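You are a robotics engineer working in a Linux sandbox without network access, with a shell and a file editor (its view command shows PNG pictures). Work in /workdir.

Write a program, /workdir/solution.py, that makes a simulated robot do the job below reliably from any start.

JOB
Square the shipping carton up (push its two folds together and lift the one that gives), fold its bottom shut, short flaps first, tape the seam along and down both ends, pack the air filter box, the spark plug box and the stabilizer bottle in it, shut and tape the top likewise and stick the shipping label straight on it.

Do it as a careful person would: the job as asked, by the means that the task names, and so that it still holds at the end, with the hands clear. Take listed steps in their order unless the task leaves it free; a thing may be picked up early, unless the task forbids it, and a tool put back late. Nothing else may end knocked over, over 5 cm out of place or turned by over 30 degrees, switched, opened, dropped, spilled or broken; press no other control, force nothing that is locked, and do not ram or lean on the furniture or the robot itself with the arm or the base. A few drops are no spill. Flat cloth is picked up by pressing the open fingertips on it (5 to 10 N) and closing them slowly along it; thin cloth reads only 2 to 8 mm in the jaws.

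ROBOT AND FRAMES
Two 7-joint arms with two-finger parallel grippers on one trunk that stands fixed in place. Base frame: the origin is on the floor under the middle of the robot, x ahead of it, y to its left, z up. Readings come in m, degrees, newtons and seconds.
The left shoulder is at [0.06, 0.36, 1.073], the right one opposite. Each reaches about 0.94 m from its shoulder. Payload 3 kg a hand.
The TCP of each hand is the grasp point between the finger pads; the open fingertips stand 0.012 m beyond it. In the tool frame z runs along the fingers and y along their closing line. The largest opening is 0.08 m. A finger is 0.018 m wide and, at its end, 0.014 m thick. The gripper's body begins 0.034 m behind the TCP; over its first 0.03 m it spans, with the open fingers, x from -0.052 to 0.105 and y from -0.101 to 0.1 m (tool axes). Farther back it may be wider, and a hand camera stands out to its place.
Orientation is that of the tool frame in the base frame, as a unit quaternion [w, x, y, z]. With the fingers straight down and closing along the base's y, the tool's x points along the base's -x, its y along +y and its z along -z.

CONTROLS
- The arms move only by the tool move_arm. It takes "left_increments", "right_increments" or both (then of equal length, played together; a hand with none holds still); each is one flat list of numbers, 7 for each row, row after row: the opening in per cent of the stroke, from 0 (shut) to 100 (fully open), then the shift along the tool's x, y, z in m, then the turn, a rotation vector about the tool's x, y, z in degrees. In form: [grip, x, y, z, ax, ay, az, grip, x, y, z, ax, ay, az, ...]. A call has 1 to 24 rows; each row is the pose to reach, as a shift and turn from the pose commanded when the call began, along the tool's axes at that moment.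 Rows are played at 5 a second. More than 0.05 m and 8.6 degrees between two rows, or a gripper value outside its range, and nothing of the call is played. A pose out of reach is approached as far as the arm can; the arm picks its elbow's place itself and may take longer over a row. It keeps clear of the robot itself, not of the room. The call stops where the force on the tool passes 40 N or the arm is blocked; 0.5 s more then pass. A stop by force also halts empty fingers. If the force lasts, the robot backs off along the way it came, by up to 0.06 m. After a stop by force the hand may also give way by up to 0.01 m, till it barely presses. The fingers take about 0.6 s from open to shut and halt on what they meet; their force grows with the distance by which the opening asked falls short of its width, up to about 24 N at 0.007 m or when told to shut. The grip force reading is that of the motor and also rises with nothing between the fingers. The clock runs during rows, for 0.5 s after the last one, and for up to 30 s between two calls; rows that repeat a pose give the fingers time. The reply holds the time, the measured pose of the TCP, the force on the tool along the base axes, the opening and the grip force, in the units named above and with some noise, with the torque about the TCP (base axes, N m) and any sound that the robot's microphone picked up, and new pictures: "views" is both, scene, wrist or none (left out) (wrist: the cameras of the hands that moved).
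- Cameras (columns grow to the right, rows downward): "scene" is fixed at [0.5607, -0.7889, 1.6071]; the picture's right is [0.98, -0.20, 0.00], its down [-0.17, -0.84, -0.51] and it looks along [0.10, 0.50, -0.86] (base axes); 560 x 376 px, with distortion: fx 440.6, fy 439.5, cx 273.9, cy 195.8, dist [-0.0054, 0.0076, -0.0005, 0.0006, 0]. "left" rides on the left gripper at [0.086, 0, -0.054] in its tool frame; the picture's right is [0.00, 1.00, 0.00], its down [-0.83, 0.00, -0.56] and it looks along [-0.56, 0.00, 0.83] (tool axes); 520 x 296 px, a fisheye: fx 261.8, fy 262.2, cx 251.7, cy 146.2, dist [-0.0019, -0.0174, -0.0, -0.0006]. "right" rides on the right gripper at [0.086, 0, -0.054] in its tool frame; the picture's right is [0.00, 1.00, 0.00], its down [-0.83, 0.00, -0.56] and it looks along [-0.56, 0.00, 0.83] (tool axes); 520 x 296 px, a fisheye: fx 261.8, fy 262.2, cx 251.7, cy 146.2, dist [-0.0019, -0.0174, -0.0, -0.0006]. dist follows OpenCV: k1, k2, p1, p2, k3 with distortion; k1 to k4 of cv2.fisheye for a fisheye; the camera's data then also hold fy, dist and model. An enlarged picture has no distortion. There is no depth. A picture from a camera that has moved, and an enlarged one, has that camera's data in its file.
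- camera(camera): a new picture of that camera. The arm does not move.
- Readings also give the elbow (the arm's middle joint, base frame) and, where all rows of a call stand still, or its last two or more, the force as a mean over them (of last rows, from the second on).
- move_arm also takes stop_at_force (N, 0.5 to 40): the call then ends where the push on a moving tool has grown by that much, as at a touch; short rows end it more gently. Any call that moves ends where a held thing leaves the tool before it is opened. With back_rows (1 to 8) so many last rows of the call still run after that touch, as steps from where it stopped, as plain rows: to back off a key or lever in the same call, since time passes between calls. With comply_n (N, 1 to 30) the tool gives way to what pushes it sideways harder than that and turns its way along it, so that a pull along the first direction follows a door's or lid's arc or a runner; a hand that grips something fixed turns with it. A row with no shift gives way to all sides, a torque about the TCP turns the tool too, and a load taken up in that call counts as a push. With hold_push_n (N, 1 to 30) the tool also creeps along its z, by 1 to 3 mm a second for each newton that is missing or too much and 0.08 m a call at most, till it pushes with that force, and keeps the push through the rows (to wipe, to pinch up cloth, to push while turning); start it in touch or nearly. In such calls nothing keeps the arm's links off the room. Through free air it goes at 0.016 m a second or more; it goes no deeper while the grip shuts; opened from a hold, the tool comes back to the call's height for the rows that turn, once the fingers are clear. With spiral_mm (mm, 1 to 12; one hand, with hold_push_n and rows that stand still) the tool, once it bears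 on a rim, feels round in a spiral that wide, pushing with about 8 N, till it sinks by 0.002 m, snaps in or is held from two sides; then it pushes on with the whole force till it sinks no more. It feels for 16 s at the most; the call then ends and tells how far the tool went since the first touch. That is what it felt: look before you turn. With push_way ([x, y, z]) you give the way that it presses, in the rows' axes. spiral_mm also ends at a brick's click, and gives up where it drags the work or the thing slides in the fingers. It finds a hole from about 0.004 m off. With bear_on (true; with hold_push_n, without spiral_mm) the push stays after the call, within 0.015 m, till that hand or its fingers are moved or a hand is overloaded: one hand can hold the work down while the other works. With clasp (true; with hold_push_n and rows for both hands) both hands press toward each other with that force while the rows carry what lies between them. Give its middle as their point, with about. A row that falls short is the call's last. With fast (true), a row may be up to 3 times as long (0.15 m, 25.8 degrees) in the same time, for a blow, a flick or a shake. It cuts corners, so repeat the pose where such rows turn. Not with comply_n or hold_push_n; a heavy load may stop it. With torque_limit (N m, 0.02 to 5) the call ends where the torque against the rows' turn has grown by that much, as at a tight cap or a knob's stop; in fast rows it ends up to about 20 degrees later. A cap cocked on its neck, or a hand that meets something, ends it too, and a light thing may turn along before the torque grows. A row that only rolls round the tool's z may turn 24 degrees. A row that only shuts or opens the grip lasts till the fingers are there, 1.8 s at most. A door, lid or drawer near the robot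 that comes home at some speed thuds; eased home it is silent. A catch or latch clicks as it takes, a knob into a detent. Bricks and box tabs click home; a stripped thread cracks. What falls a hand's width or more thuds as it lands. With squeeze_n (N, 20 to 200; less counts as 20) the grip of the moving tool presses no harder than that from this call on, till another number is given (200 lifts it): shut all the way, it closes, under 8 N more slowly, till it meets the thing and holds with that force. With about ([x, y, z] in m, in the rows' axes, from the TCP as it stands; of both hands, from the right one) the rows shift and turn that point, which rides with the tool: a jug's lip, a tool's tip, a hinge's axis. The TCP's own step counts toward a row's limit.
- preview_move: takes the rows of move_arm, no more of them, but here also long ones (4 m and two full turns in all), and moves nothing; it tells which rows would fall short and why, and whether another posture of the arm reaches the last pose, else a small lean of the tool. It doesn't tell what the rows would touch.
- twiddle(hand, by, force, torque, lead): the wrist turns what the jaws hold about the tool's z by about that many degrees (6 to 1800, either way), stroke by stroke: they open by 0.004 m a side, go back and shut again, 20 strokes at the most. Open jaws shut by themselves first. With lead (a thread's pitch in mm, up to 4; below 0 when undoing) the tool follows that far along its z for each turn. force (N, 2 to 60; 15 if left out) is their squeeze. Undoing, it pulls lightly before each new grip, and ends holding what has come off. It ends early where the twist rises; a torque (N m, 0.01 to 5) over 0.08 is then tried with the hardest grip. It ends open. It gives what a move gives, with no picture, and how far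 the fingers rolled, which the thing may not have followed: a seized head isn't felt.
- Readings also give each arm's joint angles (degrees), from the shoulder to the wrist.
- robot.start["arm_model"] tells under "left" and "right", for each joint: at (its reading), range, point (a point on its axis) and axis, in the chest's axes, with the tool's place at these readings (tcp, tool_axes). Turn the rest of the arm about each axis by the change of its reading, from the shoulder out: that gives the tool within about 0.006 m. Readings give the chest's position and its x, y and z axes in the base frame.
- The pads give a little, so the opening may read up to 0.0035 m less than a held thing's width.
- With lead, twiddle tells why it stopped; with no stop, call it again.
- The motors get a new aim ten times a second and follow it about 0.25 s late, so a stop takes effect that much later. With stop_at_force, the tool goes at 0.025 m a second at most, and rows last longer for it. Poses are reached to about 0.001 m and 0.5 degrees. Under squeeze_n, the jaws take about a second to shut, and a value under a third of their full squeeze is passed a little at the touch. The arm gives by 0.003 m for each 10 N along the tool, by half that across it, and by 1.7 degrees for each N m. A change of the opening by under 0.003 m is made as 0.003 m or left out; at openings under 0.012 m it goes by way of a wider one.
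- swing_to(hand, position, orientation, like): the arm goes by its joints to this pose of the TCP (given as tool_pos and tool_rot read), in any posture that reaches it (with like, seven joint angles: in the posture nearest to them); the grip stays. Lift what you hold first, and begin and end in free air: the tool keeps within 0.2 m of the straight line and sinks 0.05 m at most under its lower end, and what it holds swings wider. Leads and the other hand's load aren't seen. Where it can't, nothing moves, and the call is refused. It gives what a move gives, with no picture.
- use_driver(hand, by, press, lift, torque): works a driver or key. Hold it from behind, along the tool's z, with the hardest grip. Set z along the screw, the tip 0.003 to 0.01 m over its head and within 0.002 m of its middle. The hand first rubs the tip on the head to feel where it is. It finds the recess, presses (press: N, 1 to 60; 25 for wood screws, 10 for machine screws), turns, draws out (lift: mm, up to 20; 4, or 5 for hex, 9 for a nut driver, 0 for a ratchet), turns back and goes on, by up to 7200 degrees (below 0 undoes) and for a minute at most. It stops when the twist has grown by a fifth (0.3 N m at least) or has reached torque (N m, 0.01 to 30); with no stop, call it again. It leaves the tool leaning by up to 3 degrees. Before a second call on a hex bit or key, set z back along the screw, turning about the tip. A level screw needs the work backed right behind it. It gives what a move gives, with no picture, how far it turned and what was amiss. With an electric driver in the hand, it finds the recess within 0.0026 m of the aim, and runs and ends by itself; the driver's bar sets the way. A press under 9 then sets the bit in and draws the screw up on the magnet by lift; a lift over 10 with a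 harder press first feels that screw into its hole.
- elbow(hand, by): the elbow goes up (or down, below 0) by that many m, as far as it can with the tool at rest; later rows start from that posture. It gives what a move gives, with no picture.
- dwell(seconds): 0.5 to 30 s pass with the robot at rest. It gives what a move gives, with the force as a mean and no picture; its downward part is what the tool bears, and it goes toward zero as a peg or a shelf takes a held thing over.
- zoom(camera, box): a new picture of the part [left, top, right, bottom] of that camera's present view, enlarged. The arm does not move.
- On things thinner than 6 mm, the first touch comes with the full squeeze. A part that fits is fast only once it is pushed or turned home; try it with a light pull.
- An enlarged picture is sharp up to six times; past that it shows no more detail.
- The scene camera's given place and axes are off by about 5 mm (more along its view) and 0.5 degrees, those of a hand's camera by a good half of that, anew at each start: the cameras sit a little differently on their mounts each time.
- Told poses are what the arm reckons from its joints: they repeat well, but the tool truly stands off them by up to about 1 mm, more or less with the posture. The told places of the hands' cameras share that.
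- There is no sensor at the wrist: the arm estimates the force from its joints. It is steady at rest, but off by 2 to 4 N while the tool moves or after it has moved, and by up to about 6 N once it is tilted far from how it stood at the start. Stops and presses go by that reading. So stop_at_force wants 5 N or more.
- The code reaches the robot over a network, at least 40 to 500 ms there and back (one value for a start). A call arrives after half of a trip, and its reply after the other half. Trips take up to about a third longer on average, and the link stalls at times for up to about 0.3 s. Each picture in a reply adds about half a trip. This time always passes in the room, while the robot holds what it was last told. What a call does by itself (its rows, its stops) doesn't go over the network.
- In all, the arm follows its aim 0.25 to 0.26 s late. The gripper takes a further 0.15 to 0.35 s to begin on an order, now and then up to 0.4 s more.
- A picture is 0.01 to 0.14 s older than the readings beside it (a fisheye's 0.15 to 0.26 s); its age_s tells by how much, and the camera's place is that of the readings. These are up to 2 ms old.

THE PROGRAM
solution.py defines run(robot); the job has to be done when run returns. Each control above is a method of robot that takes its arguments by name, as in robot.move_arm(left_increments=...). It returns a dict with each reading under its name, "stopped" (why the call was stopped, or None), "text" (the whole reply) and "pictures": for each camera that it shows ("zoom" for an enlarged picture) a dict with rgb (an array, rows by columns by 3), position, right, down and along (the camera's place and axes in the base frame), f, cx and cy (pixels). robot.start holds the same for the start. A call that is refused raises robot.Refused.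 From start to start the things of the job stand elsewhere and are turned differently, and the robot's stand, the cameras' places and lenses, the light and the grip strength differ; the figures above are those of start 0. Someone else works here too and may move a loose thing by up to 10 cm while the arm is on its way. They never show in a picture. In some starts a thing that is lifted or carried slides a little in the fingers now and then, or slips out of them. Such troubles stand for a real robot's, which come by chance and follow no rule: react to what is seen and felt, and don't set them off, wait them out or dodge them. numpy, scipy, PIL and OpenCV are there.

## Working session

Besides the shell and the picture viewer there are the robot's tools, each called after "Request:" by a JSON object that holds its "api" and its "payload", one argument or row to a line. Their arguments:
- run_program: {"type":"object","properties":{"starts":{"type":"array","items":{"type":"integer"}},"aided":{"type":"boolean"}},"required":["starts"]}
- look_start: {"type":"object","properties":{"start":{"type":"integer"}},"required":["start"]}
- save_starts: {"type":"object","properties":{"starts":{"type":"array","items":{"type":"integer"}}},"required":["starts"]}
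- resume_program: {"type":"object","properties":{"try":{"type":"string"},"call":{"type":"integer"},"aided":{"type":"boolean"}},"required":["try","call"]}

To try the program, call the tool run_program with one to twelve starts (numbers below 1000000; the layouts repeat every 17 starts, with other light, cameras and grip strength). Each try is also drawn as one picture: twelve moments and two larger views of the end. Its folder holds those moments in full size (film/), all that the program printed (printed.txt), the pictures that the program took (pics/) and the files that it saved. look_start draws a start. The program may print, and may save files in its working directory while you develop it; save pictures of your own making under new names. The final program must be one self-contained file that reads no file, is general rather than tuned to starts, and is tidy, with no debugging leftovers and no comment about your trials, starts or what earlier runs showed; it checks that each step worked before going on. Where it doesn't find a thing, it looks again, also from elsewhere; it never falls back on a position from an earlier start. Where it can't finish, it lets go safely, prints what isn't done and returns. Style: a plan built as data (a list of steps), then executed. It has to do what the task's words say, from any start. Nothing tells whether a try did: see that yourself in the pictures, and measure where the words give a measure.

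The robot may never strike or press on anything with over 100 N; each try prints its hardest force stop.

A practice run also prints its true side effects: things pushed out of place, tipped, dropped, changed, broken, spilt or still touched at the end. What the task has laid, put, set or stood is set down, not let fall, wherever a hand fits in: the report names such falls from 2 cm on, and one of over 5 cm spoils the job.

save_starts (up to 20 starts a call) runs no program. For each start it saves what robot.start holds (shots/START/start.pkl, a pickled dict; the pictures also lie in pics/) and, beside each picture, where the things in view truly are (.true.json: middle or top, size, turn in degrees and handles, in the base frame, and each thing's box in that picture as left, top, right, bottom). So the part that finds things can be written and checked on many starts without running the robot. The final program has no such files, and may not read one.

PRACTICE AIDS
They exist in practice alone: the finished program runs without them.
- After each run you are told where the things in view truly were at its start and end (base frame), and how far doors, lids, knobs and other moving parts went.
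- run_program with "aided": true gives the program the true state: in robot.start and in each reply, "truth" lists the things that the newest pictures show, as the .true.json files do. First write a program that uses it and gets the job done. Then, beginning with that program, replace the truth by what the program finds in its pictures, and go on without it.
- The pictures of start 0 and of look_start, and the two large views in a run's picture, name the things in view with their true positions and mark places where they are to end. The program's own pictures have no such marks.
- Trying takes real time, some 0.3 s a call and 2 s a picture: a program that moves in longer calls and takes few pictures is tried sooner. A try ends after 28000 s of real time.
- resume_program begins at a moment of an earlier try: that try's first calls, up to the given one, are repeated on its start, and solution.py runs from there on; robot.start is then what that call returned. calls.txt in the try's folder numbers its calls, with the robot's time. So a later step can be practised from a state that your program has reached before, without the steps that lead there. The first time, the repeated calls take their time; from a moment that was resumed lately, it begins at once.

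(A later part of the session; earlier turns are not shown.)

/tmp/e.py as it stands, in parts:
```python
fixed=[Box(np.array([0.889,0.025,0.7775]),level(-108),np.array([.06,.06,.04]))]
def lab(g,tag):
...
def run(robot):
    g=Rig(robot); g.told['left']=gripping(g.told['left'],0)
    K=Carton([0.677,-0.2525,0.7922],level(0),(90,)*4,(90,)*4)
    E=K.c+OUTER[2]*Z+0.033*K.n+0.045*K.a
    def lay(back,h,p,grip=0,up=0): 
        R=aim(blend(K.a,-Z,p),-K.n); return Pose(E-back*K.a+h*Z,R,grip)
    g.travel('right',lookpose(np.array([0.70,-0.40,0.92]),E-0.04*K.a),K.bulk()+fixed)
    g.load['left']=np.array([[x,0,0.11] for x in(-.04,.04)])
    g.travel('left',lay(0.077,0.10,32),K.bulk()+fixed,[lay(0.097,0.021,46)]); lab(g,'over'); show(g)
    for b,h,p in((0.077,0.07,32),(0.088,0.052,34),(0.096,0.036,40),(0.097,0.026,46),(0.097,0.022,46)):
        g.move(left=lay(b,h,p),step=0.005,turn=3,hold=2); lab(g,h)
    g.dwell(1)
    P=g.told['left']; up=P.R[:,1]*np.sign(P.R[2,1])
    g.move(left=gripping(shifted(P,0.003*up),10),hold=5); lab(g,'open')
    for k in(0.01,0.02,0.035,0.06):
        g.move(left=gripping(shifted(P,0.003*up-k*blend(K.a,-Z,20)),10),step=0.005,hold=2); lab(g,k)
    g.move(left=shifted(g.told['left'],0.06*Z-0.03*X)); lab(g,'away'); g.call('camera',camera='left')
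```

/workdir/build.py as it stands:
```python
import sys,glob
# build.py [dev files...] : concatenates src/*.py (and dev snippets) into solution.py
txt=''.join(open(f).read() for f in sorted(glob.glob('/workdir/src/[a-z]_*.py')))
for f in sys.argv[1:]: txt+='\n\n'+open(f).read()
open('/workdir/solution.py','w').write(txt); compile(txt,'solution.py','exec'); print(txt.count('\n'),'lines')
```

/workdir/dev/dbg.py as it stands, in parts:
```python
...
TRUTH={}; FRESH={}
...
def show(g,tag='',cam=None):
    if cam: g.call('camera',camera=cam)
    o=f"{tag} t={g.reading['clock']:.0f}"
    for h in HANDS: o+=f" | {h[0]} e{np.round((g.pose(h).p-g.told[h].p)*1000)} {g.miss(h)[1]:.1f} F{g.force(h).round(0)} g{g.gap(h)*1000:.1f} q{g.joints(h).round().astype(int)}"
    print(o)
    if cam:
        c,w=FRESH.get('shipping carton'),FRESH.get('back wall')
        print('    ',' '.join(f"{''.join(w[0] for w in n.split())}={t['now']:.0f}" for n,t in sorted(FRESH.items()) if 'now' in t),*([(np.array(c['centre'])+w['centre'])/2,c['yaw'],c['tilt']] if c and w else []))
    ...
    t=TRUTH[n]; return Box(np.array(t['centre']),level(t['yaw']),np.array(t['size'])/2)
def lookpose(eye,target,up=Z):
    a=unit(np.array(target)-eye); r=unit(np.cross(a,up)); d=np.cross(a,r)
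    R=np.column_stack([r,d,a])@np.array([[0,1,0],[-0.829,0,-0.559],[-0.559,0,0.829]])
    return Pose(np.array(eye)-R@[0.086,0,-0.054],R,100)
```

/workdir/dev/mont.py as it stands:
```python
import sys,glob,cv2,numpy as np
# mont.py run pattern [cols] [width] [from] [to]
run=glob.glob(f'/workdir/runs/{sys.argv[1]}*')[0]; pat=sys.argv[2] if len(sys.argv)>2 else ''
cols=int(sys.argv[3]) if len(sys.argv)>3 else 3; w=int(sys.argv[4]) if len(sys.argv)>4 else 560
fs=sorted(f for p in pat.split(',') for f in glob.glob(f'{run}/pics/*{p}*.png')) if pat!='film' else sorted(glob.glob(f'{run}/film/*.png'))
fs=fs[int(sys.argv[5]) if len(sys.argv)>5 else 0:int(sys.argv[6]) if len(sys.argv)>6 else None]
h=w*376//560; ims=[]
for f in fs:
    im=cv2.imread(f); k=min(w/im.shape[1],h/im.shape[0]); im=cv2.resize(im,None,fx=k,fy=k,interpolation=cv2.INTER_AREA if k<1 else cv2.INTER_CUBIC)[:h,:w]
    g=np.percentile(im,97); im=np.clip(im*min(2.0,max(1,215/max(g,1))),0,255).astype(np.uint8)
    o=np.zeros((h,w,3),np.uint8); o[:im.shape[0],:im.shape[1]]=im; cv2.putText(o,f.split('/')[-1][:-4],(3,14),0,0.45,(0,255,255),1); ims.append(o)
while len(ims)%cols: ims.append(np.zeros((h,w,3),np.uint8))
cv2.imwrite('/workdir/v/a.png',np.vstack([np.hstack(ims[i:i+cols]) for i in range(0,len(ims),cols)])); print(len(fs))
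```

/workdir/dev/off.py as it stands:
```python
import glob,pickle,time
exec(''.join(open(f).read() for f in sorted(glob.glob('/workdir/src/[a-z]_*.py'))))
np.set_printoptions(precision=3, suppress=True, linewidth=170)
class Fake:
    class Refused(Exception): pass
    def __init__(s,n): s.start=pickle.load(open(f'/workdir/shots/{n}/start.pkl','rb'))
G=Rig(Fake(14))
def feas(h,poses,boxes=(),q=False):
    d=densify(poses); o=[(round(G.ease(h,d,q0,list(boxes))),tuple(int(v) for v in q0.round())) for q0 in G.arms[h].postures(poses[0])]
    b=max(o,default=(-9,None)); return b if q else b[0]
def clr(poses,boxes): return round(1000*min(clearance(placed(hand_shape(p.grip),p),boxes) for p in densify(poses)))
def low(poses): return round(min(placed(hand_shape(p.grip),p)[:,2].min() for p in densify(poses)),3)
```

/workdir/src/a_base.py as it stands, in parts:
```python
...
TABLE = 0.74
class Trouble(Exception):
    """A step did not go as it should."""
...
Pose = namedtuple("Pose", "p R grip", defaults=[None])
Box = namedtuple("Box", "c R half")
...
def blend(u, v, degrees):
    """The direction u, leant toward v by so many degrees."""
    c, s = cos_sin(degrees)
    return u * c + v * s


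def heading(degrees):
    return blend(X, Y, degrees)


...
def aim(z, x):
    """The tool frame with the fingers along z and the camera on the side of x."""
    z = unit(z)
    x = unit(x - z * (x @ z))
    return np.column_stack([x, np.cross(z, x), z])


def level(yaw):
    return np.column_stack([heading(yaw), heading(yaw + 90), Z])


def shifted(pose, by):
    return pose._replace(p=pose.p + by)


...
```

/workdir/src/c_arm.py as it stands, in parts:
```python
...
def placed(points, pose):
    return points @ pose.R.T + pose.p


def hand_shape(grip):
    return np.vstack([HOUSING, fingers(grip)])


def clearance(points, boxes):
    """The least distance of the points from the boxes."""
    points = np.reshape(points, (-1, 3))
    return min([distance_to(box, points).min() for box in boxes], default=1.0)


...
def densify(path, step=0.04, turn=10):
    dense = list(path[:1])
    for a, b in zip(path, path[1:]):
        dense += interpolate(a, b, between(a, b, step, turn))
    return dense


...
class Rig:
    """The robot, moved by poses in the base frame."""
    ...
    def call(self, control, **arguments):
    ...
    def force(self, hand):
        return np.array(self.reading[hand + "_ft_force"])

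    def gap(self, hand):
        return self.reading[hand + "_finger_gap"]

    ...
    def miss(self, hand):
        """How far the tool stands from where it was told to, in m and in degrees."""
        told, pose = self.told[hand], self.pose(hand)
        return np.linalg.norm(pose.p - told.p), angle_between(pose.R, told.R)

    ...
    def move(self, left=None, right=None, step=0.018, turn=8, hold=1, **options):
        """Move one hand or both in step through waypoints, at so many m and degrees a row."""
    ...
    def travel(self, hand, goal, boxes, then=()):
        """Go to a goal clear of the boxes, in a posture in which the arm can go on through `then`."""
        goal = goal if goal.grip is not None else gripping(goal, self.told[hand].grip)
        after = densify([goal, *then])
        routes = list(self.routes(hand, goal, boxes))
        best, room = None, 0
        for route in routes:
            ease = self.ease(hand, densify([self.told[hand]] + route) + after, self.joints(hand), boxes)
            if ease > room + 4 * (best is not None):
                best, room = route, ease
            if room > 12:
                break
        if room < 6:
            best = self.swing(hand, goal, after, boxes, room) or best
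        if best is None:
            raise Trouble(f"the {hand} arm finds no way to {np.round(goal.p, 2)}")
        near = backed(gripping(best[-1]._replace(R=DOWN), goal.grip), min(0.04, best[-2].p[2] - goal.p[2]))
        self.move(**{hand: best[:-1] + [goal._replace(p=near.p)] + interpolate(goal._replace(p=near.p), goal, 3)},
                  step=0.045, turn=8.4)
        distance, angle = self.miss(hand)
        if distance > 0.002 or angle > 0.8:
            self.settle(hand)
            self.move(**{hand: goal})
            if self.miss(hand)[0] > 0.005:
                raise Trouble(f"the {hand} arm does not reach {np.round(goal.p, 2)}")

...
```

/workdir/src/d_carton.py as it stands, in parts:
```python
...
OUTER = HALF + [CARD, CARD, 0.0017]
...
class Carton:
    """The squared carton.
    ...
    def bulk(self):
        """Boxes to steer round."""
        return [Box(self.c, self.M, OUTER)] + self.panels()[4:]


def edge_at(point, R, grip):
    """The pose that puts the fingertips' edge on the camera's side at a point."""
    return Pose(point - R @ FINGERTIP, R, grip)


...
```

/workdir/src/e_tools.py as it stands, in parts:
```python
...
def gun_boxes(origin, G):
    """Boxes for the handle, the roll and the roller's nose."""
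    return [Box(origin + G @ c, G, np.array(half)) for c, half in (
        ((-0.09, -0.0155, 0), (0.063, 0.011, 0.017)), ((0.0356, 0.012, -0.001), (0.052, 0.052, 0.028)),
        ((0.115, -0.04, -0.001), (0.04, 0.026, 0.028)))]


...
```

View /workdir/v/a.png

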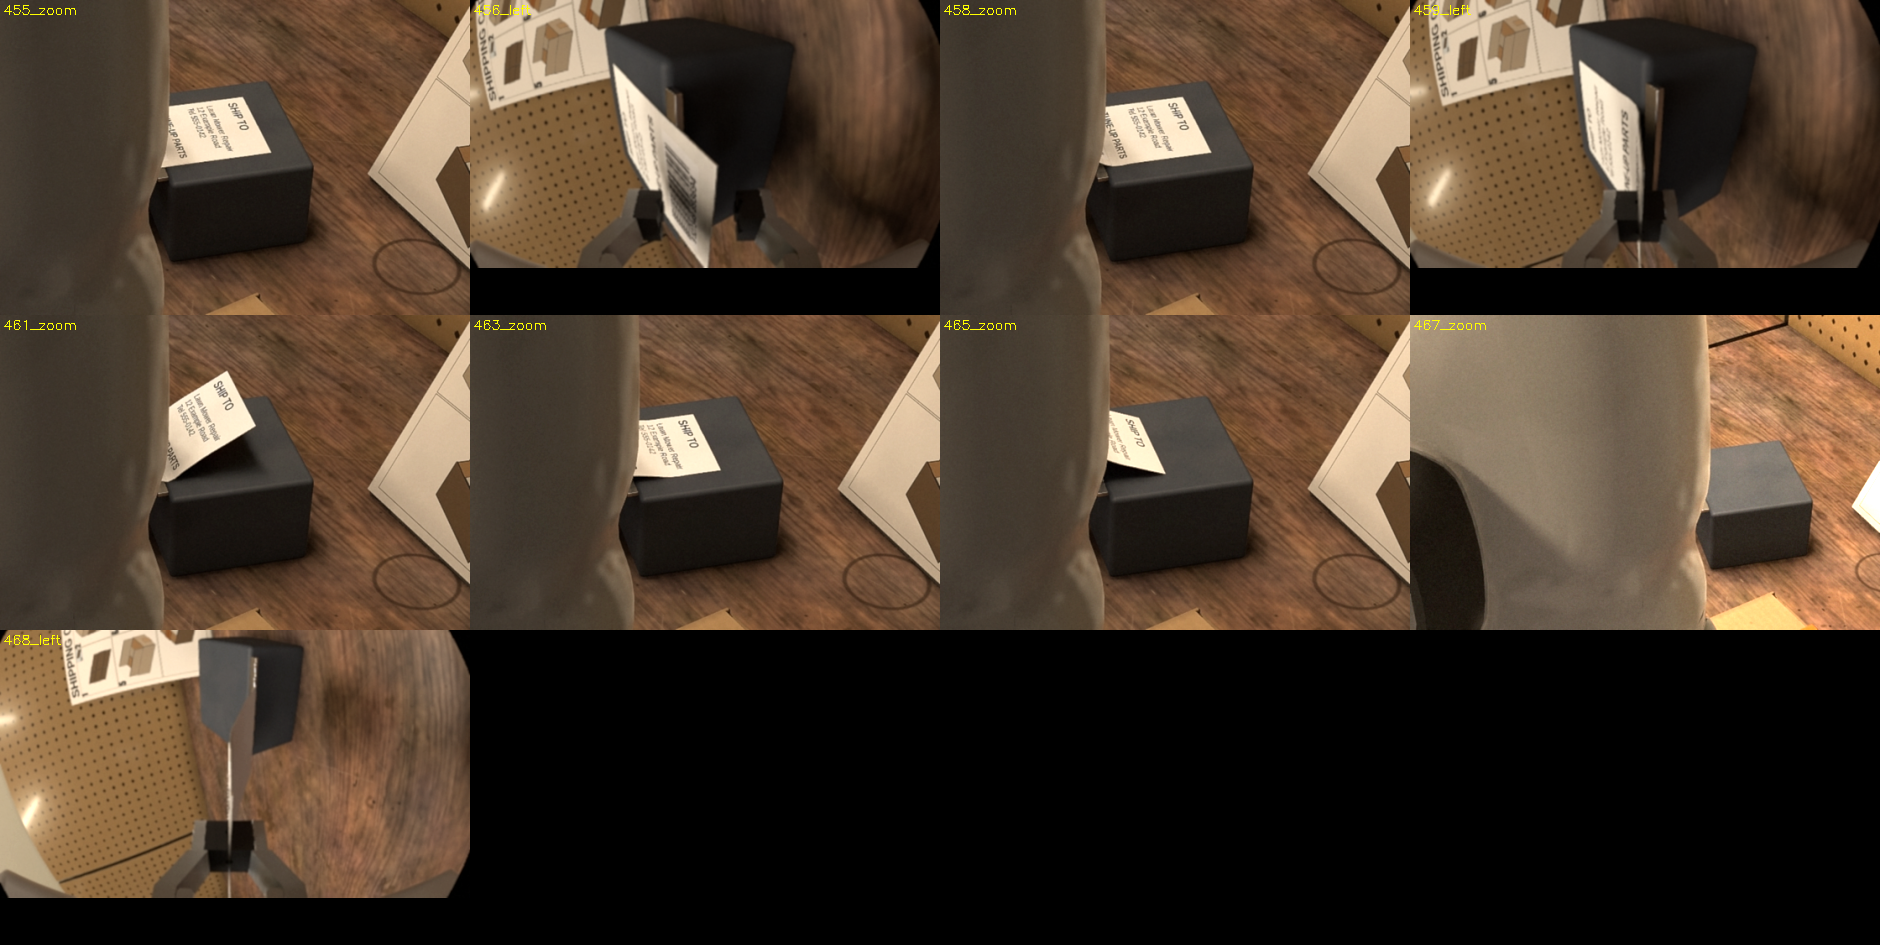

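```bash
cd /workdir && sed -i 's/def lookpose(eye,target,up=Z)/def lookpose(eye,target,up=-Z)/' dev/dbg.py && python3 - <<'E'
import re
s=open('/workdir/src/c_arm.py').read()
s=s.replace("""        after = densify([goal, *then])
        routes = list(self.routes(hand, goal, boxes))
""","""        after = densify([goal, *then])
        outline = self.outline(hand, goal)
        if min(clearance(outline, boxes), outline[:, 2].min() - TABLE) < 0:
            raise Trouble(f"there is no room for the {hand} hand at {np.round(goal.p, 2)}")
        routes = list(self.routes(hand, goal, boxes))
""")
open('/workdir/src/c_arm.py','w').write(s)
s=open('/tmp/e.py').read()
s=s.replace("np.array([.06,.06,.04]))]","np.array([.06,.06,.04]))]+gun_boxes(np.array([0.802,-0.516,0.769]),level(-15))").replace("[0.70,-0.40,0.92]","[0.69,-0.42,0.91]")
open('/tmp/e.py','w').write(s)
E
python3 build.py dev/dbg.py /tmp/e.py
```

```text
661 lines
```

Request:
{"api": "resume_program", "payload": {
  "try": "062_start14",
  "call": 384,
  "aided": true
}}

```text
start 14: the program ran to its end; ended at 830 s after 29 calls; force stops 0; side effects: none; picture: runs/064_start14/film.png
truly, at the start (base frame, m): shipping carton middle [0.665, -0.193, 0.742], turned -93.0 degrees; air filter box middle [0.626, 0.103, 0.756], turned 55.0 degrees; shipping carton inside top [0.62, -0.191, 0.818], turned -93.0 degrees; spark plug box middle [0.751, 0.049, 0.753], turned 20.0 degrees; stabilizer bottle middle [0.834, 0.151, 0.779], turned 73.0 degrees; shipping label middle [0.865, 0.033, 0.815], turned -108.0 degrees; shipping carton back bottom flap middle [0.568, -0.338, 0.751], turned to 0.0 degrees (shut 90.0, open 0.0); shipping carton front bottom flap middle [0.576, -0.189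, 0.742], turned to 0.0 degrees (shut 90.0, open 0.0); shipping carton left bottom flap middle [0.581, -0.154, 0.748], turned to 0.0 degrees (shut 90.0, open 0.0); shipping carton back wall middle [0.657, -0.343, 0.751], turned to 178.0 degrees (shut 90.0, open 0.0); shipping carton right bottom flap middle [0.571, -0.374, 0.744], turned to -0.0 degrees (shut 90.0, open 0.0); shipping carton left wall middle [0.666, -0.158, 0.748], turned to 2.0 degrees (shut 90.0, open 0.0); shipping carton right wall middle [0.655, -0.378, 0.744], turned to 2.0 degrees (shut 90.0, open 0.0); shipping carton back top flap middle [0.746, -0.347, 0.751], turned to 0.0 degrees (shut 90.0, open 0.0); shipping carton front top flap middle [0.753, -0.198, 0.742], turned to 0.0 degrees (shut 90.0, open 0.0); shipping carton left top flap middle [0.751, -0.162, 0.748], turned to 0.0 degrees (shut 90.0, open 0.0)
truly, at the end (base frame, m): shipping carton middle [0.677, -0.175, 0.792], turned 0.0 degrees; shipping label middle [0.668, -0.219, 0.845], turned -90.0 degrees; shipping carton back top flap middle [0.678, -0.291, 0.843], turned to 90.2 degrees (shut 90.0, open 0.0); shipping carton back wall middle [0.678, -0.329, 0.792], turned to 90.2 degrees (shut 90.0, open 0.0); shipping carton left top flap middle [0.604, -0.252, 0.839], turned to 90.0 degrees (shut 90.0, open 0.0); shipping carton front top flap middle [0.677, -0.213, 0.843], turned to 90.3 degrees (shut 90.0, open 0.0); shipping carton left wall middle [0.565, -0.253, 0.792], turned to 89.8 degrees (shut 90.0, open 0.0); shipping carton right wall middle [0.789, -0.252, 0.792], turned to 89.8 degrees (shut 90.0, open 0.0); shipping carton back bottom flap middle [0.678, -0.291, 0.742], turned to 90.0 degrees (shut 90.0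, open 0.0); red tape gun middle [0.802, -0.516, 0.769], turned -15.0 degrees; label feeder middle [0.889, 0.025, 0.777], turned -108.0 degrees; carton leaflet middle [1.103, -0.222, 0.873], turned -93.0 degrees
truly, parts that move: shipping carton back bottom flap turns from 90 (shut) to 0 (open) degrees: 0 at the start, 0 to 90 on the way, 90 at the end; shipping carton front bottom flap turns from 90 (shut) to 0 (open) degrees: 0 at the start, 0 to 0 on the way, 0 at the end; shipping carton left bottom flap turns from 90 (shut) to 0 (open) degrees: 0 at the start, 0 to 0 on the way, 0 at the end; shipping carton back wall turns from 90 (shut) to 0 (open) degrees: 178 at the start, 90.2 to 178 on the way, 90.2 at the end; shipping carton right bottom flap turns from 90 (shut) to 0 (open) degrees: -0 at the start, -0 to -0 on the way, -0 at the end; shipping carton left wall turns from 90 (shut) to 0 (open) degrees: 2 at the start, 2 to 89.8 on the way, 89.8 at the end; shipping carton right wall turns from 90 (shut) to 0 (open) degrees: 2 at the start, 2 to 89.8 on the way, 89.8 at the end; shipping carton back top flap turns from 90 (shut) to 0 (open) degrees: 0 at the start, 0 to 90.2 on the way, 90.2 at the end
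over [0.682, -0.22, 0.911] -90.0 45 [0.873, 0.948] [ 1.5  2.3 -0.5] 0.0004
 t=809 | l e[ 0. -1. -0.] 0.2 F[ 2.  2. -0.] g0.4 q[  90   70  -61   83    4   19 -202] | r e[ 1. -1. -1.] 0.3 F[0. 0. 3.] g80.0 q[  -3   28   -2  105   45   62 -124]
0.07 [0.684, -0.22, 0.881] -90.0 43 [0.844, 0.918] [ 1.3  1.3 -0.2] 0.0004
0.052 [0.679, -0.22, 0.872] -90.0 30 [0.845, 0.9] [1.3 2.5 0.6] 0.0004
0.036 [0.673, -0.22, 0.865] -90.0 19 [0.844, 0.885] [ 1.4  2.4 -0.1] 0.0004
0.026 [0.672, -0.219, 0.86] -90.0 1 [0.845, 0.875] [ 2.2  1.7 -1. ] 0.0004
0.022 [0.673, -0.219, 0.858] -90.0 1 [0.845, 0.872] [2.  1.1 1.5] 0.0004
open [0.673, -0.219, 0.857] -90.0 0 [0.845, 0.87] [ 1.9  0.2 -1.9] 0.0089
0.01 [0.671, -0.219, 0.856] -90.0 0 [0.845, 0.867] [ 1.8  1.5 -0.2] 0.0089
0.02 [0.668, -0.219, 0.845] -90.0 0 [0.845, 0.846] [ 2.2  2.5 -1.2] 0.0089
0.035 [0.668, -0.219, 0.845] -90.0 0 [0.845, 0.846] [ 1.   1.3 -1.3] 0.0089
0.06 [0.668, -0.219, 0.845] -90.0 0 [0.845, 0.846] [ 1.7  1.  -0.5] 0.0089
away [0.668, -0.219, 0.845] -90.0 0 [0.845, 0.846] [ 3.2  0.7 -0.6] 0.0089
```

```bash
cd /workdir && tail -30 runs/064_start14/calls.txt | tr '\n' ';'; python3 dev/mont.py 064 right,left 4 470 1
```

```text
384 791.8 s camera;385 796.5 s move_arm;386 800.7 s move_arm;387 804.9 s move_arm;388 808.6 s move_arm;389 808.7 s camera;390 810.9 s move_arm;391 811.0 s camera;392 813.0 s move_arm;393 813.1 s camera;394 814.9 s move_arm;395 814.9 s camera;396 816.5 s move_arm;397 816.6 s camera;398 817.8 s move_arm;399 817.9 s camera;400 819.5 s dwell;401 821.3 s move_arm;402 821.4 s camera;403 822.8 s move_arm;404 822.8 s camera;405 824.2 s move_arm;406 824.3 s camera;407 825.9 s move_arm;408 825.9 s camera;409 827.9 s move_arm;410 828.0 s camera;411 829.6 s move_arm;412 829.7 s camera;413 829.8 s camera;13
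```

View /workdir/v/a.png

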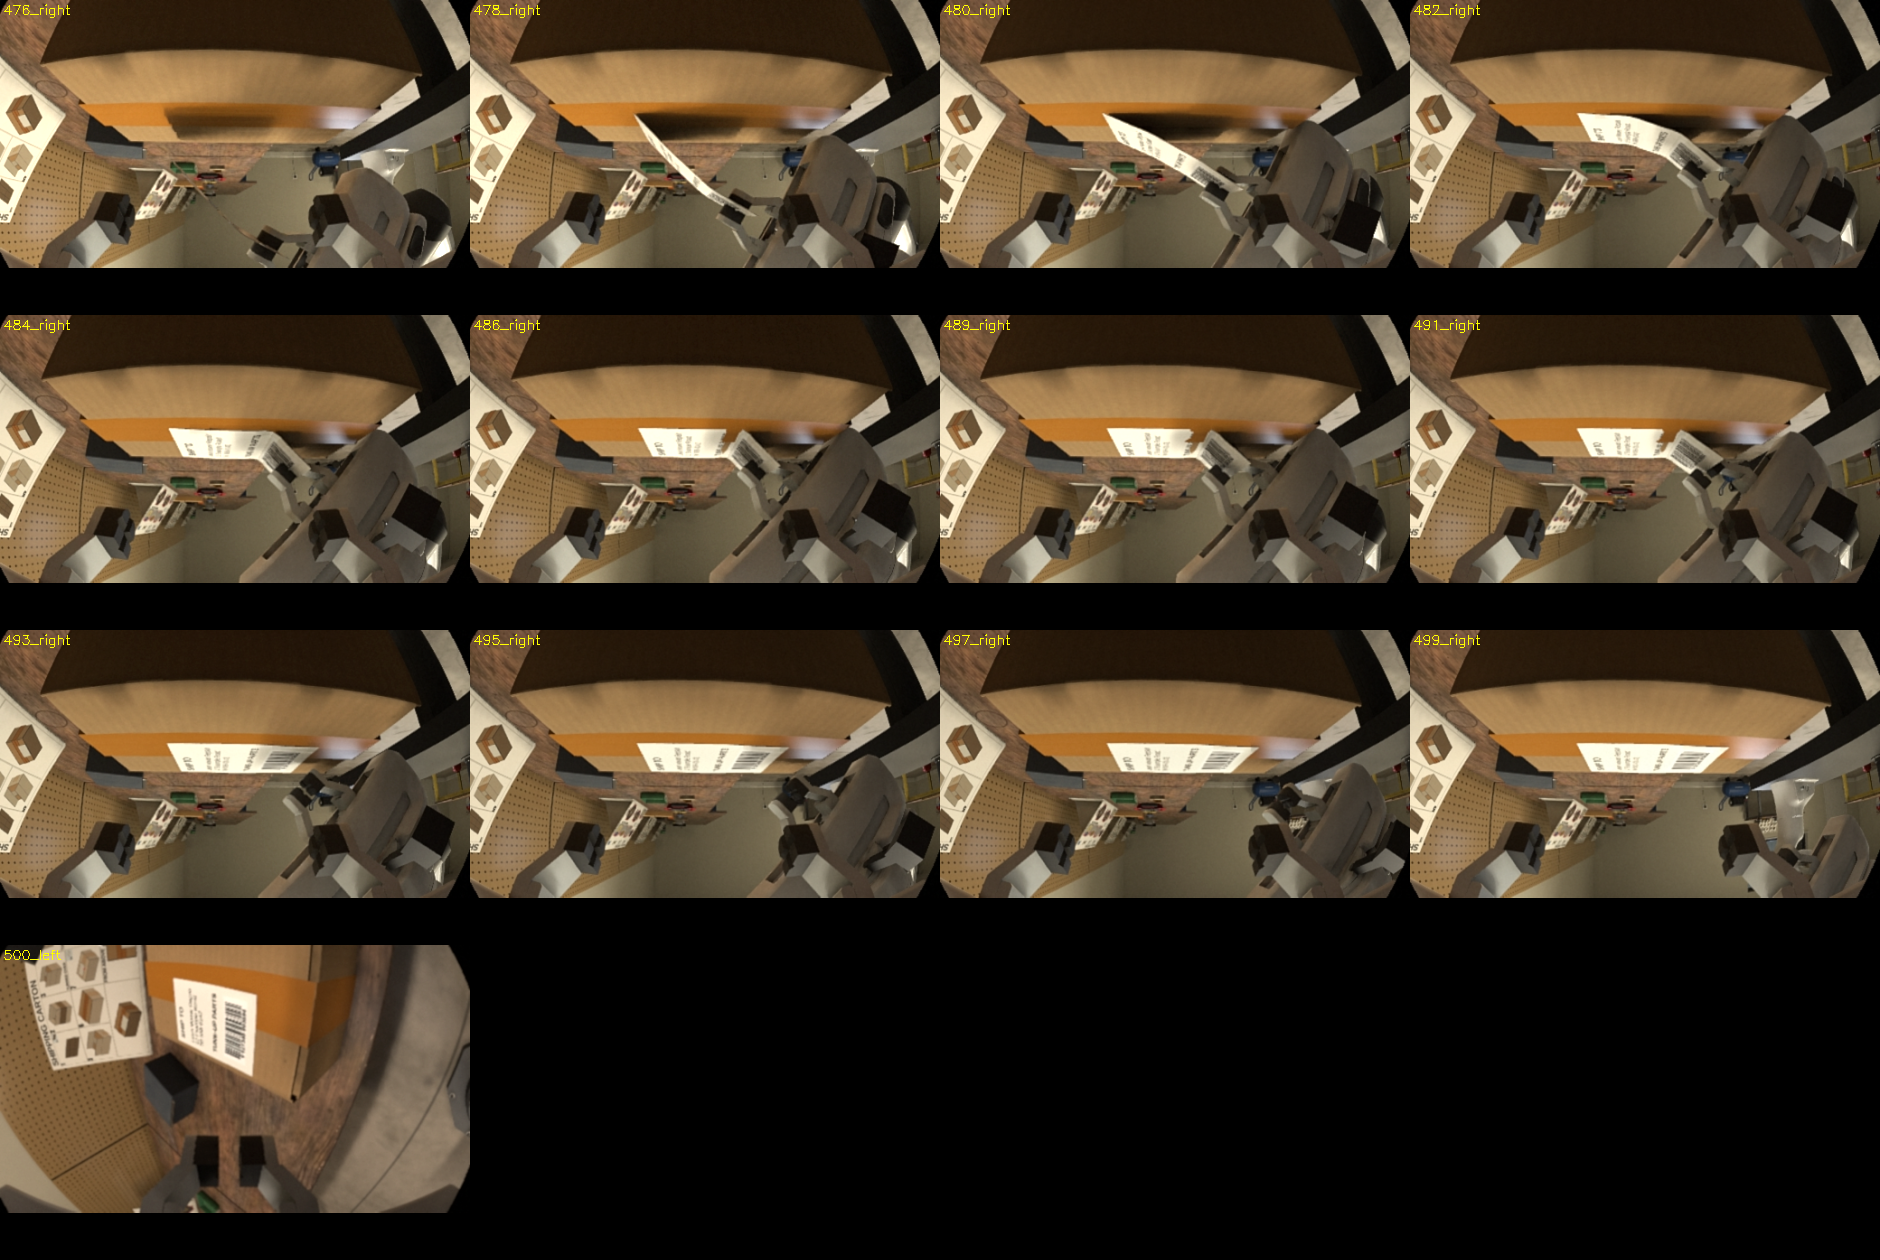

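```bash
cd /workdir
cat > /tmp/t.py <<'E'
import sys; sys.path.insert(0,'/workdir/dev')
exec(open('/workdir/dev/off.py').read())
from scipy.spatial import cKDTree
K=Carton([0.677,-0.2525,0.7922],level(0),(90,)*4,(90,)*4)
E=K.c+OUTER[2]*Z+0.033*K.n+0.045*K.a
for side in(-1,1):
  L=Pose(E-0.097*K.a+0.022*Z,aim(blend(K.a,-Z,46),side*K.n),0); T=cKDTree(placed(hand_shape(0),L)); out=[]
  for lean in(0,15,25,35):
    for az in(0,-30,-60,-90):
      for cam in range(-180,180,30):
        R=aim(-blend(Z,heading(az),lean),heading(cam)); P=Pose(E-0.01*K.a+0.014*Z,R,0)
        d=T.query(placed(hand_shape(0),P))[0].min()
        if d>0.035: out.append((round(d*1000),lean,az,cam,feas('right',[P])))
  print(side,sorted([o for o in out if o[-1]>10],reverse=True)[:25])
E
python3 /tmp/t.py
```

```text
-1 []
1 []
```

```bash
cd /workdir && sed -i 's/if d>0.035: out/if d>0.015: out/; s/o\[-1\]>10/o[-1]>3/' /tmp/t.py && python3 /tmp/t.py
```

```text
-1 [(39, 35, 0, 0, 10), (36, 35, 0, 30, 7), (36, 35, 0, -30, 10), (33, 35, -30, 0, 29), (31, 35, -30, -30, 29), (28, 25, 0, 0, 34), (27, 35, 0, 150, 10), (27, 35, 0, -150, 10), (26, 35, -30, 30, 20), (26, 35, -30, -150, 29), (26, 35, -60, -30, 49), (25, 35, -60, -60, 50), (25, 25, 0, 30, 28), (25, 25, 0, -30, 33), (24, 25, -30, 30, 24), (24, 25, -30, -150, 42), (23, 35, -30, 120, 29), (23, 35, -30, -60, 29), (22, 35, -60, 0, 36), (22, 25, -30, 0, 40), (21, 25, -30, -30, 42), (19, 15, -30, -150, 53), (18, 25, 0, 150, 34), (18, 25, 0, -150, 33), (18, 25, -60, 120, 55)]
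1 [(39, 35, 0, 0, 10), (36, 35, 0, 30, 7), (36, 35, 0, -30, 10), (33, 35, -30, 0, 29), (31, 35, -30, -30, 29), (28, 25, 0, 0, 34), (27, 35, 0, 150, 10), (27, 35, 0, -150, 10), (26, 35, -30, 30, 20), (26, 35, -30, -150, 29), (26, 35, -60, -30, 49), (25, 25, 0, 30, 28), (25, 25, 0, -30, 33), (24, 25, -30, 30, 24), (24, 25, -30, -150, 42), (23, 35, -30, 120, 29), (23, 35, -30, -60, 29), (22, 35, -60, 0, 36), (22, 25, -30, 0, 40), (21, 25, -30, -30, 42), (20, 35, -60, -60, 50), (19, 15, -30, -150, 53), (18, 25, 0, 150, 34), (18, 25, 0, -150, 33), (17, 35, -60, 120, 50)]
```

```bash
cd /workdir && cat > /tmp/e.py <<'E'
fixed=[Box(np.array([0.889,0.025,0.7775]),level(-108),np.array([.06,.06,.04]))]+gun_boxes(np.array([0.802,-0.516,0.769]),level(-15))
def lab(g,tag):
    g.call('camera',camera='right'); t=FRESH.get('shipping label') or {}; print(tag,t.get('centre'),t.get('yaw'),t.get('tilt'),t.get('foot_top_z'),g.force('left').round(1),g.gap('left'),g.force('right').round(1),np.round(g.miss('right'),3),TRUTH.get('shipping carton',{}).get('centre'))
def run(robot):
    g=Rig(robot)
    K=Carton([0.677,-0.2525,0.7922],level(0),(90,)*4,(90,)*4)
    E=K.c+OUTER[2]*Z+0.033*K.n+0.045*K.a
    def lay(back,h,p,grip=0,up=0): 
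        R=aim(blend(K.a,-Z,p),-K.n); return Pose(E-back*K.a+h*Z,R,grip)
    g.told['left']=lay(0.096,0.036,40)
    out=heading(-30); R=aim(-blend(Z,out,38),out)
    pr=lambda h: edge_at(E-0.008*K.a+h*Z,R,0)
    g.move(right=shifted(g.told['right'],0.05*Z-0.05*Y))
    g.travel('right',shifted(pr(0.05),0.05*out),K.bulk()+fixed,[pr(0)]); lab(g,'over')
    g.move(right=pr(0.008),hold=2); lab(g,'near')
    g.move(right=pr(-0.005),step=0.003,hold=5); lab(g,'press')
    g.move(right=pr(0.01),step=0.005); lab(g,'up')
    g.move(right=shifted(pr(0.05),0.05*out))
    for b in(0.100,0.104,0.108,0.114):
        g.move(left=lay(b,0.036,40),step=0.002,hold=3); lab(g,b)
E
python3 build.py dev/dbg.py /tmp/e.py
```

```text
661 lines
```

Request:
{"api": "resume_program", "payload": {
  "try": "064_start14",
  "call": 395,
  "aided": true
}}

```text
start 14: the program crashed; ended at 817 s after 1 calls; force stops 0; side effects: pk label is still touched; picture: runs/065_start14/film.png
truly, at the start (base frame, m): shipping carton middle [0.665, -0.193, 0.742], turned -93.0 degrees; air filter box middle [0.626, 0.103, 0.756], turned 55.0 degrees; shipping carton inside top [0.62, -0.191, 0.818], turned -93.0 degrees; spark plug box middle [0.751, 0.049, 0.753], turned 20.0 degrees; stabilizer bottle middle [0.834, 0.151, 0.779], turned 73.0 degrees; shipping label middle [0.865, 0.033, 0.815], turned -108.0 degrees; shipping carton back bottom flap middle [0.568, -0.338, 0.751], turned to 0.0 degrees (shut 90.0, open 0.0); shipping carton front bottom flap middle [0.576, -0.189, 0.742], turned to 0.0 degrees (shut 90.0, open 0.0); shipping carton left bottom flap middle [0.581, -0.154, 0.748], turned to 0.0 degrees (shut 90.0, open 0.0); shipping carton back wall middle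 [0.657, -0.343, 0.751], turned to 178.0 degrees (shut 90.0, open 0.0); shipping carton right bottom flap middle [0.571, -0.374, 0.744], turned to -0.0 degrees (shut 90.0, open 0.0); shipping carton left wall middle [0.666, -0.158, 0.748], turned to 2.0 degrees (shut 90.0, open 0.0); shipping carton right wall middle [0.655, -0.378, 0.744], turned to 2.0 degrees (shut 90.0, open 0.0); shipping carton back top flap middle [0.746, -0.347, 0.751], turned to 0.0 degrees (shut 90.0, open 0.0); shipping carton front top flap middle [0.753, -0.198, 0.742], turned to 0.0 degrees (shut 90.0, open 0.0); shipping carton left top flap middle [0.751, -0.162, 0.748], turned to 0.0 degrees (shut 90.0, open 0.0)
truly, at the end (base frame, m): shipping carton middle [0.676, -0.176, 0.792], turned 0.0 degrees; shipping label middle [0.673, -0.22, 0.865], turned -90.0 degrees; shipping carton left top flap middle [0.603, -0.253, 0.839], turned to 90.0 degrees (shut 90.0, open 0.0); shipping carton front top flap middle [0.677, -0.214, 0.843], turned to 90.3 degrees (shut 90.0, open 0.0); shipping carton back top flap middle [0.677, -0.291, 0.843], turned to 90.2 degrees (shut 90.0, open 0.0); shipping carton left wall middle [0.565, -0.253, 0.792], turned to 89.8 degrees (shut 90.0, open 0.0); shipping carton right top flap middle [0.751, -0.252, 0.839], turned to 90.0 degrees (shut 90.0, open 0.0); shipping carton back wall middle [0.678, -0.329, 0.792], turned to 90.2 degrees (shut 90.0, open 0.0); shipping carton right wall middle [0.789, -0.252, 0.792], turned to 89.8 degrees (shut 90.0, open 0.0); red tape gun middle [0.802, -0.516, 0.769], turned -15.0 degrees; label feeder middle [0.889, 0.025, 0.777], turned -108.0 degrees
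truly, parts that move: shipping carton back bottom flap turns from 90 (shut) to 0 (open) degrees: 0 at the start, 0 to 0 on the way, 0 at the end; shipping carton front bottom flap turns from 90 (shut) to 0 (open) degrees: 0 at the start, 0 to 0 on the way, 0 at the end; shipping carton left bottom flap turns from 90 (shut) to 0 (open) degrees: 0 at the start, 0 to 0 on the way, 0 at the end; shipping carton back wall turns from 90 (shut) to 0 (open) degrees: 178 at the start, 90.2 to 178 on the way, 90.2 at the end; shipping carton right bottom flap turns from 90 (shut) to 0 (open) degrees: -0 at the start, -0 to -0 on the way, -0 at the end; shipping carton left wall turns from 90 (shut) to 0 (open) degrees: 2 at the start, 2 to 89.8 on the way, 89.8 at the end; shipping carton right wall turns from 90 (shut) to 0 (open) degrees: 2 at the start, 2 to 89.8 on the way, 89.8 at the end; shipping carton back top flap turns from 90 (shut) to 0 (open) degrees: 0 at the start, 0 to 90.2 on the way, 90.2 at the end
Traceback (most recent call last):
  File "solution.py", line 655, in run
    g.travel('right',shifted(pr(0.05),0.05*out),K.bulk()+fixed,[pr(0)]); lab(g,'over')
    ~~~~~~~~^^^^^^^^^^^^^^^^^^^^^^^^^^^^^^^^^^^^^^^^^^^^^^^^^^^^^^^^^^^
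  File "solution.py", line 407, in travel
    raise Trouble(f"the {hand} arm finds no way to {np.round(goal.p, 2)}")
<run_path>.Trouble: the right arm finds no way to [ 0.76 -0.24  0.91]
```

```bash
cd /workdir && python3 dev/mont.py 065 right 4 470 1
```

```text
Traceback (most recent call last):
  File "/workdir/dev/mont.py", line 13, in <module>
    cv2.imwrite('/workdir/v/a.png',np.vstack([np.hstack(ims[i:i+cols]) for i in range(0,len(ims),cols)])); print(len(fs))
                                   ~~~~~~~~~^^^^^^^^^^^^^^^^^^^^^^^^^^^^^^^^^^^^^^^^^^^^^^^^^^^^^^^^^^^^
ValueError: need at least one array to concatenate
```

View /workdir/v/a.png

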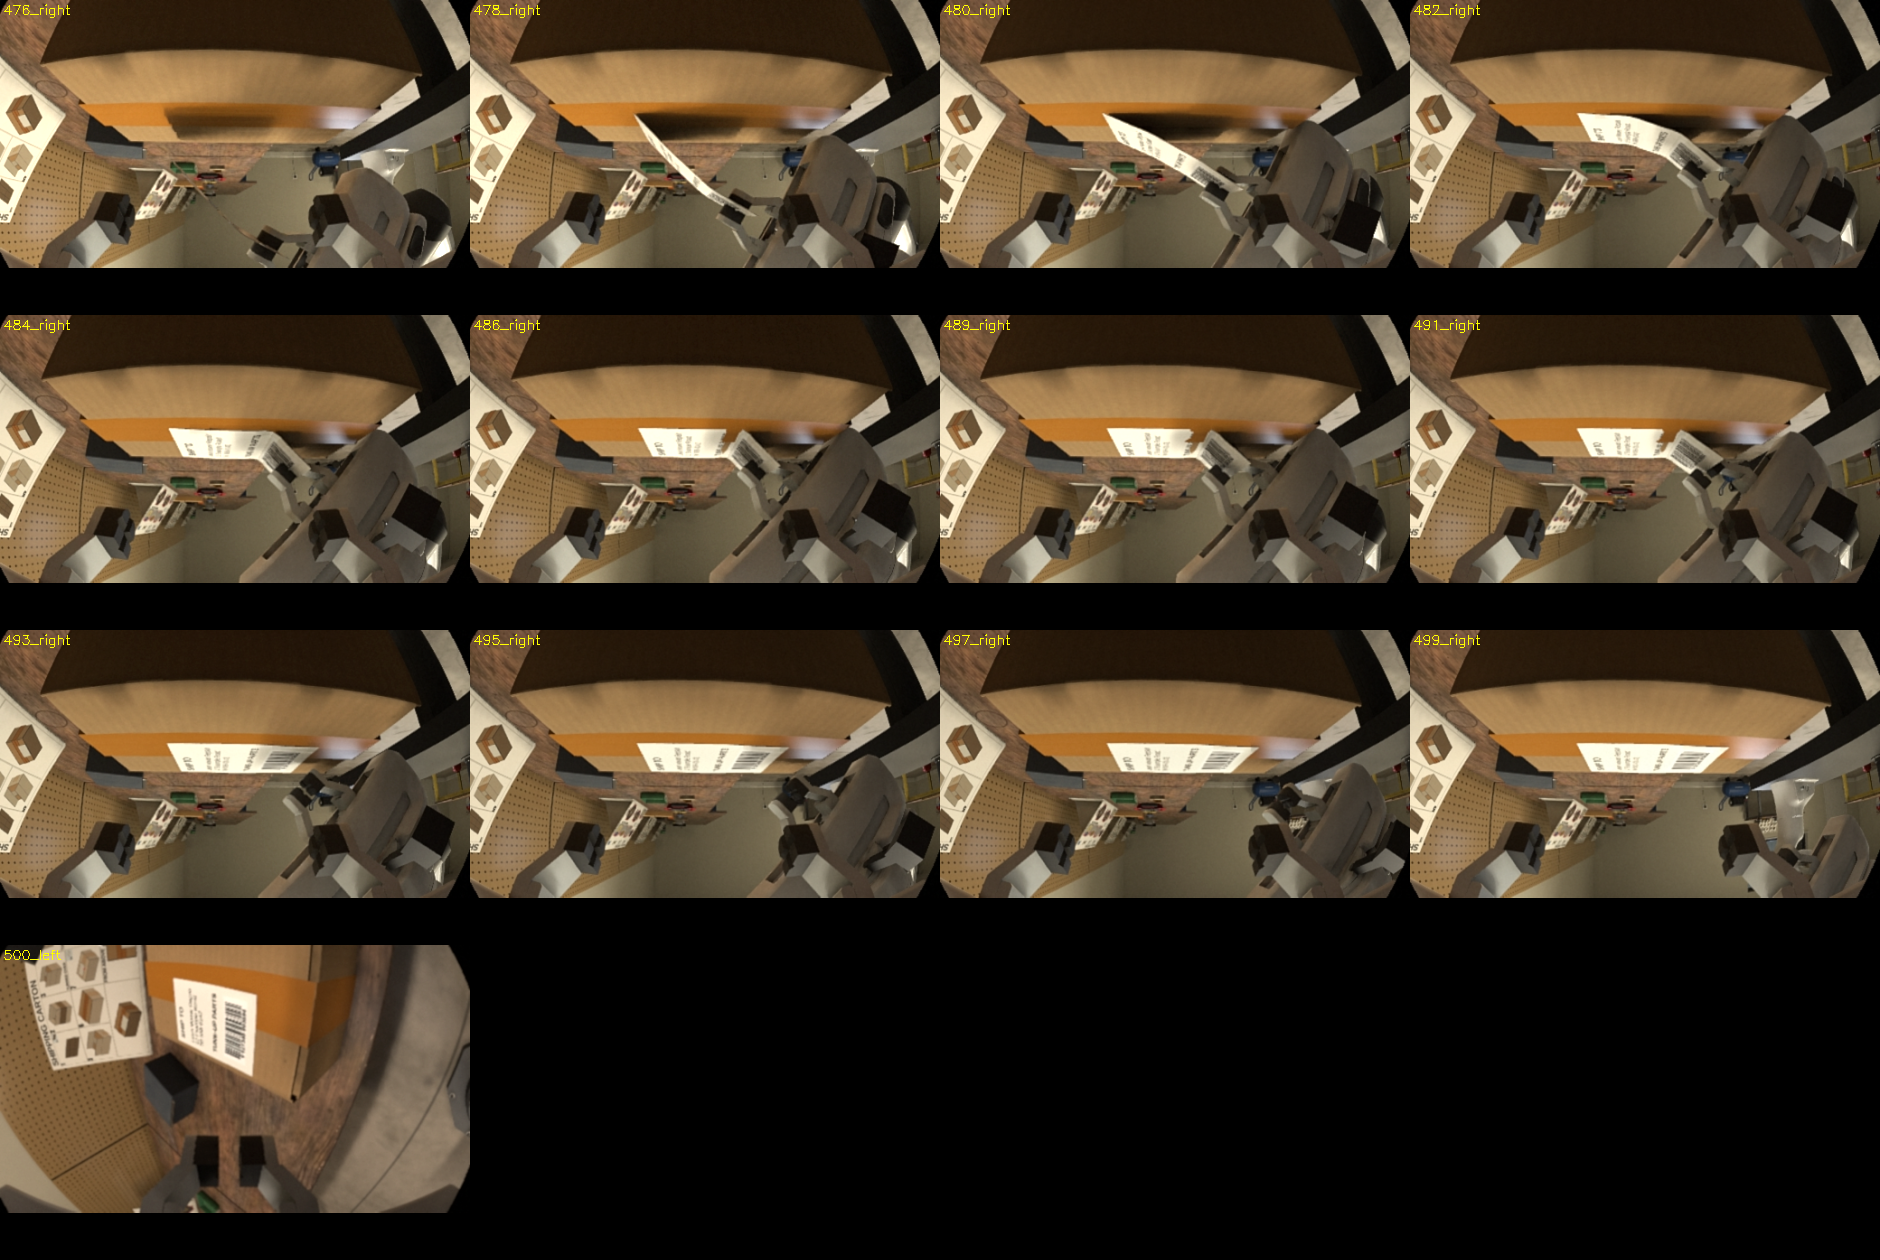

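```bash
cd /workdir && sed -i '1a import os\nif os.path.exists("/workdir/v/a.png"): os.remove("/workdir/v/a.png")' dev/mont.py && python3 - <<'E'
s=open('/tmp/e.py').read()
i=s.index("    out=heading(-30)")
s=s[:i]+"""    for b in(0.099,0.102,0.105,0.108,0.112):
        g.move(left=lay(b,0.036,40),step=0.002,hold=3); lab(g,b)
    g.move(left=[lay(0.104,0.036,40),lay(0.104,0.026,46)],step=0.004,hold=2); lab(g,'back')
    out=heading(-30); R=aim(-blend(Z,out,38),out)
    pr=lambda h: edge_at(E-0.018*K.a+h*Z,R,0)
    g.move(left=lay(0.104,0.034,40),step=0.004,hold=2)
    g.move(right=[shifted(g.told['right'],0.05*Z-0.03*Y),shifted(pr(0.09),0.08*out-0.05*Y),shifted(pr(0.04),0.04*out)],step=0.03); lab(g,'over'); show(g)
    g.move(right=pr(0.008),hold=2); lab(g,'near')
    g.move(right=pr(-0.005),step=0.003,hold=5); lab(g,'press')
    g.move(right=pr(0.01),step=0.005); lab(g,'up')
    g.move(right=shifted(pr(0.05),0.05*out))
    for b in(0.108,0.112,0.116,0.122):
        g.move(left=lay(b,0.036,40),step=0.002,hold=3); lab(g,b)
"""
open('/tmp/e.py','w').write(s)
E
python3 build.py dev/dbg.py /tmp/e.py
```

```text
664 lines
```

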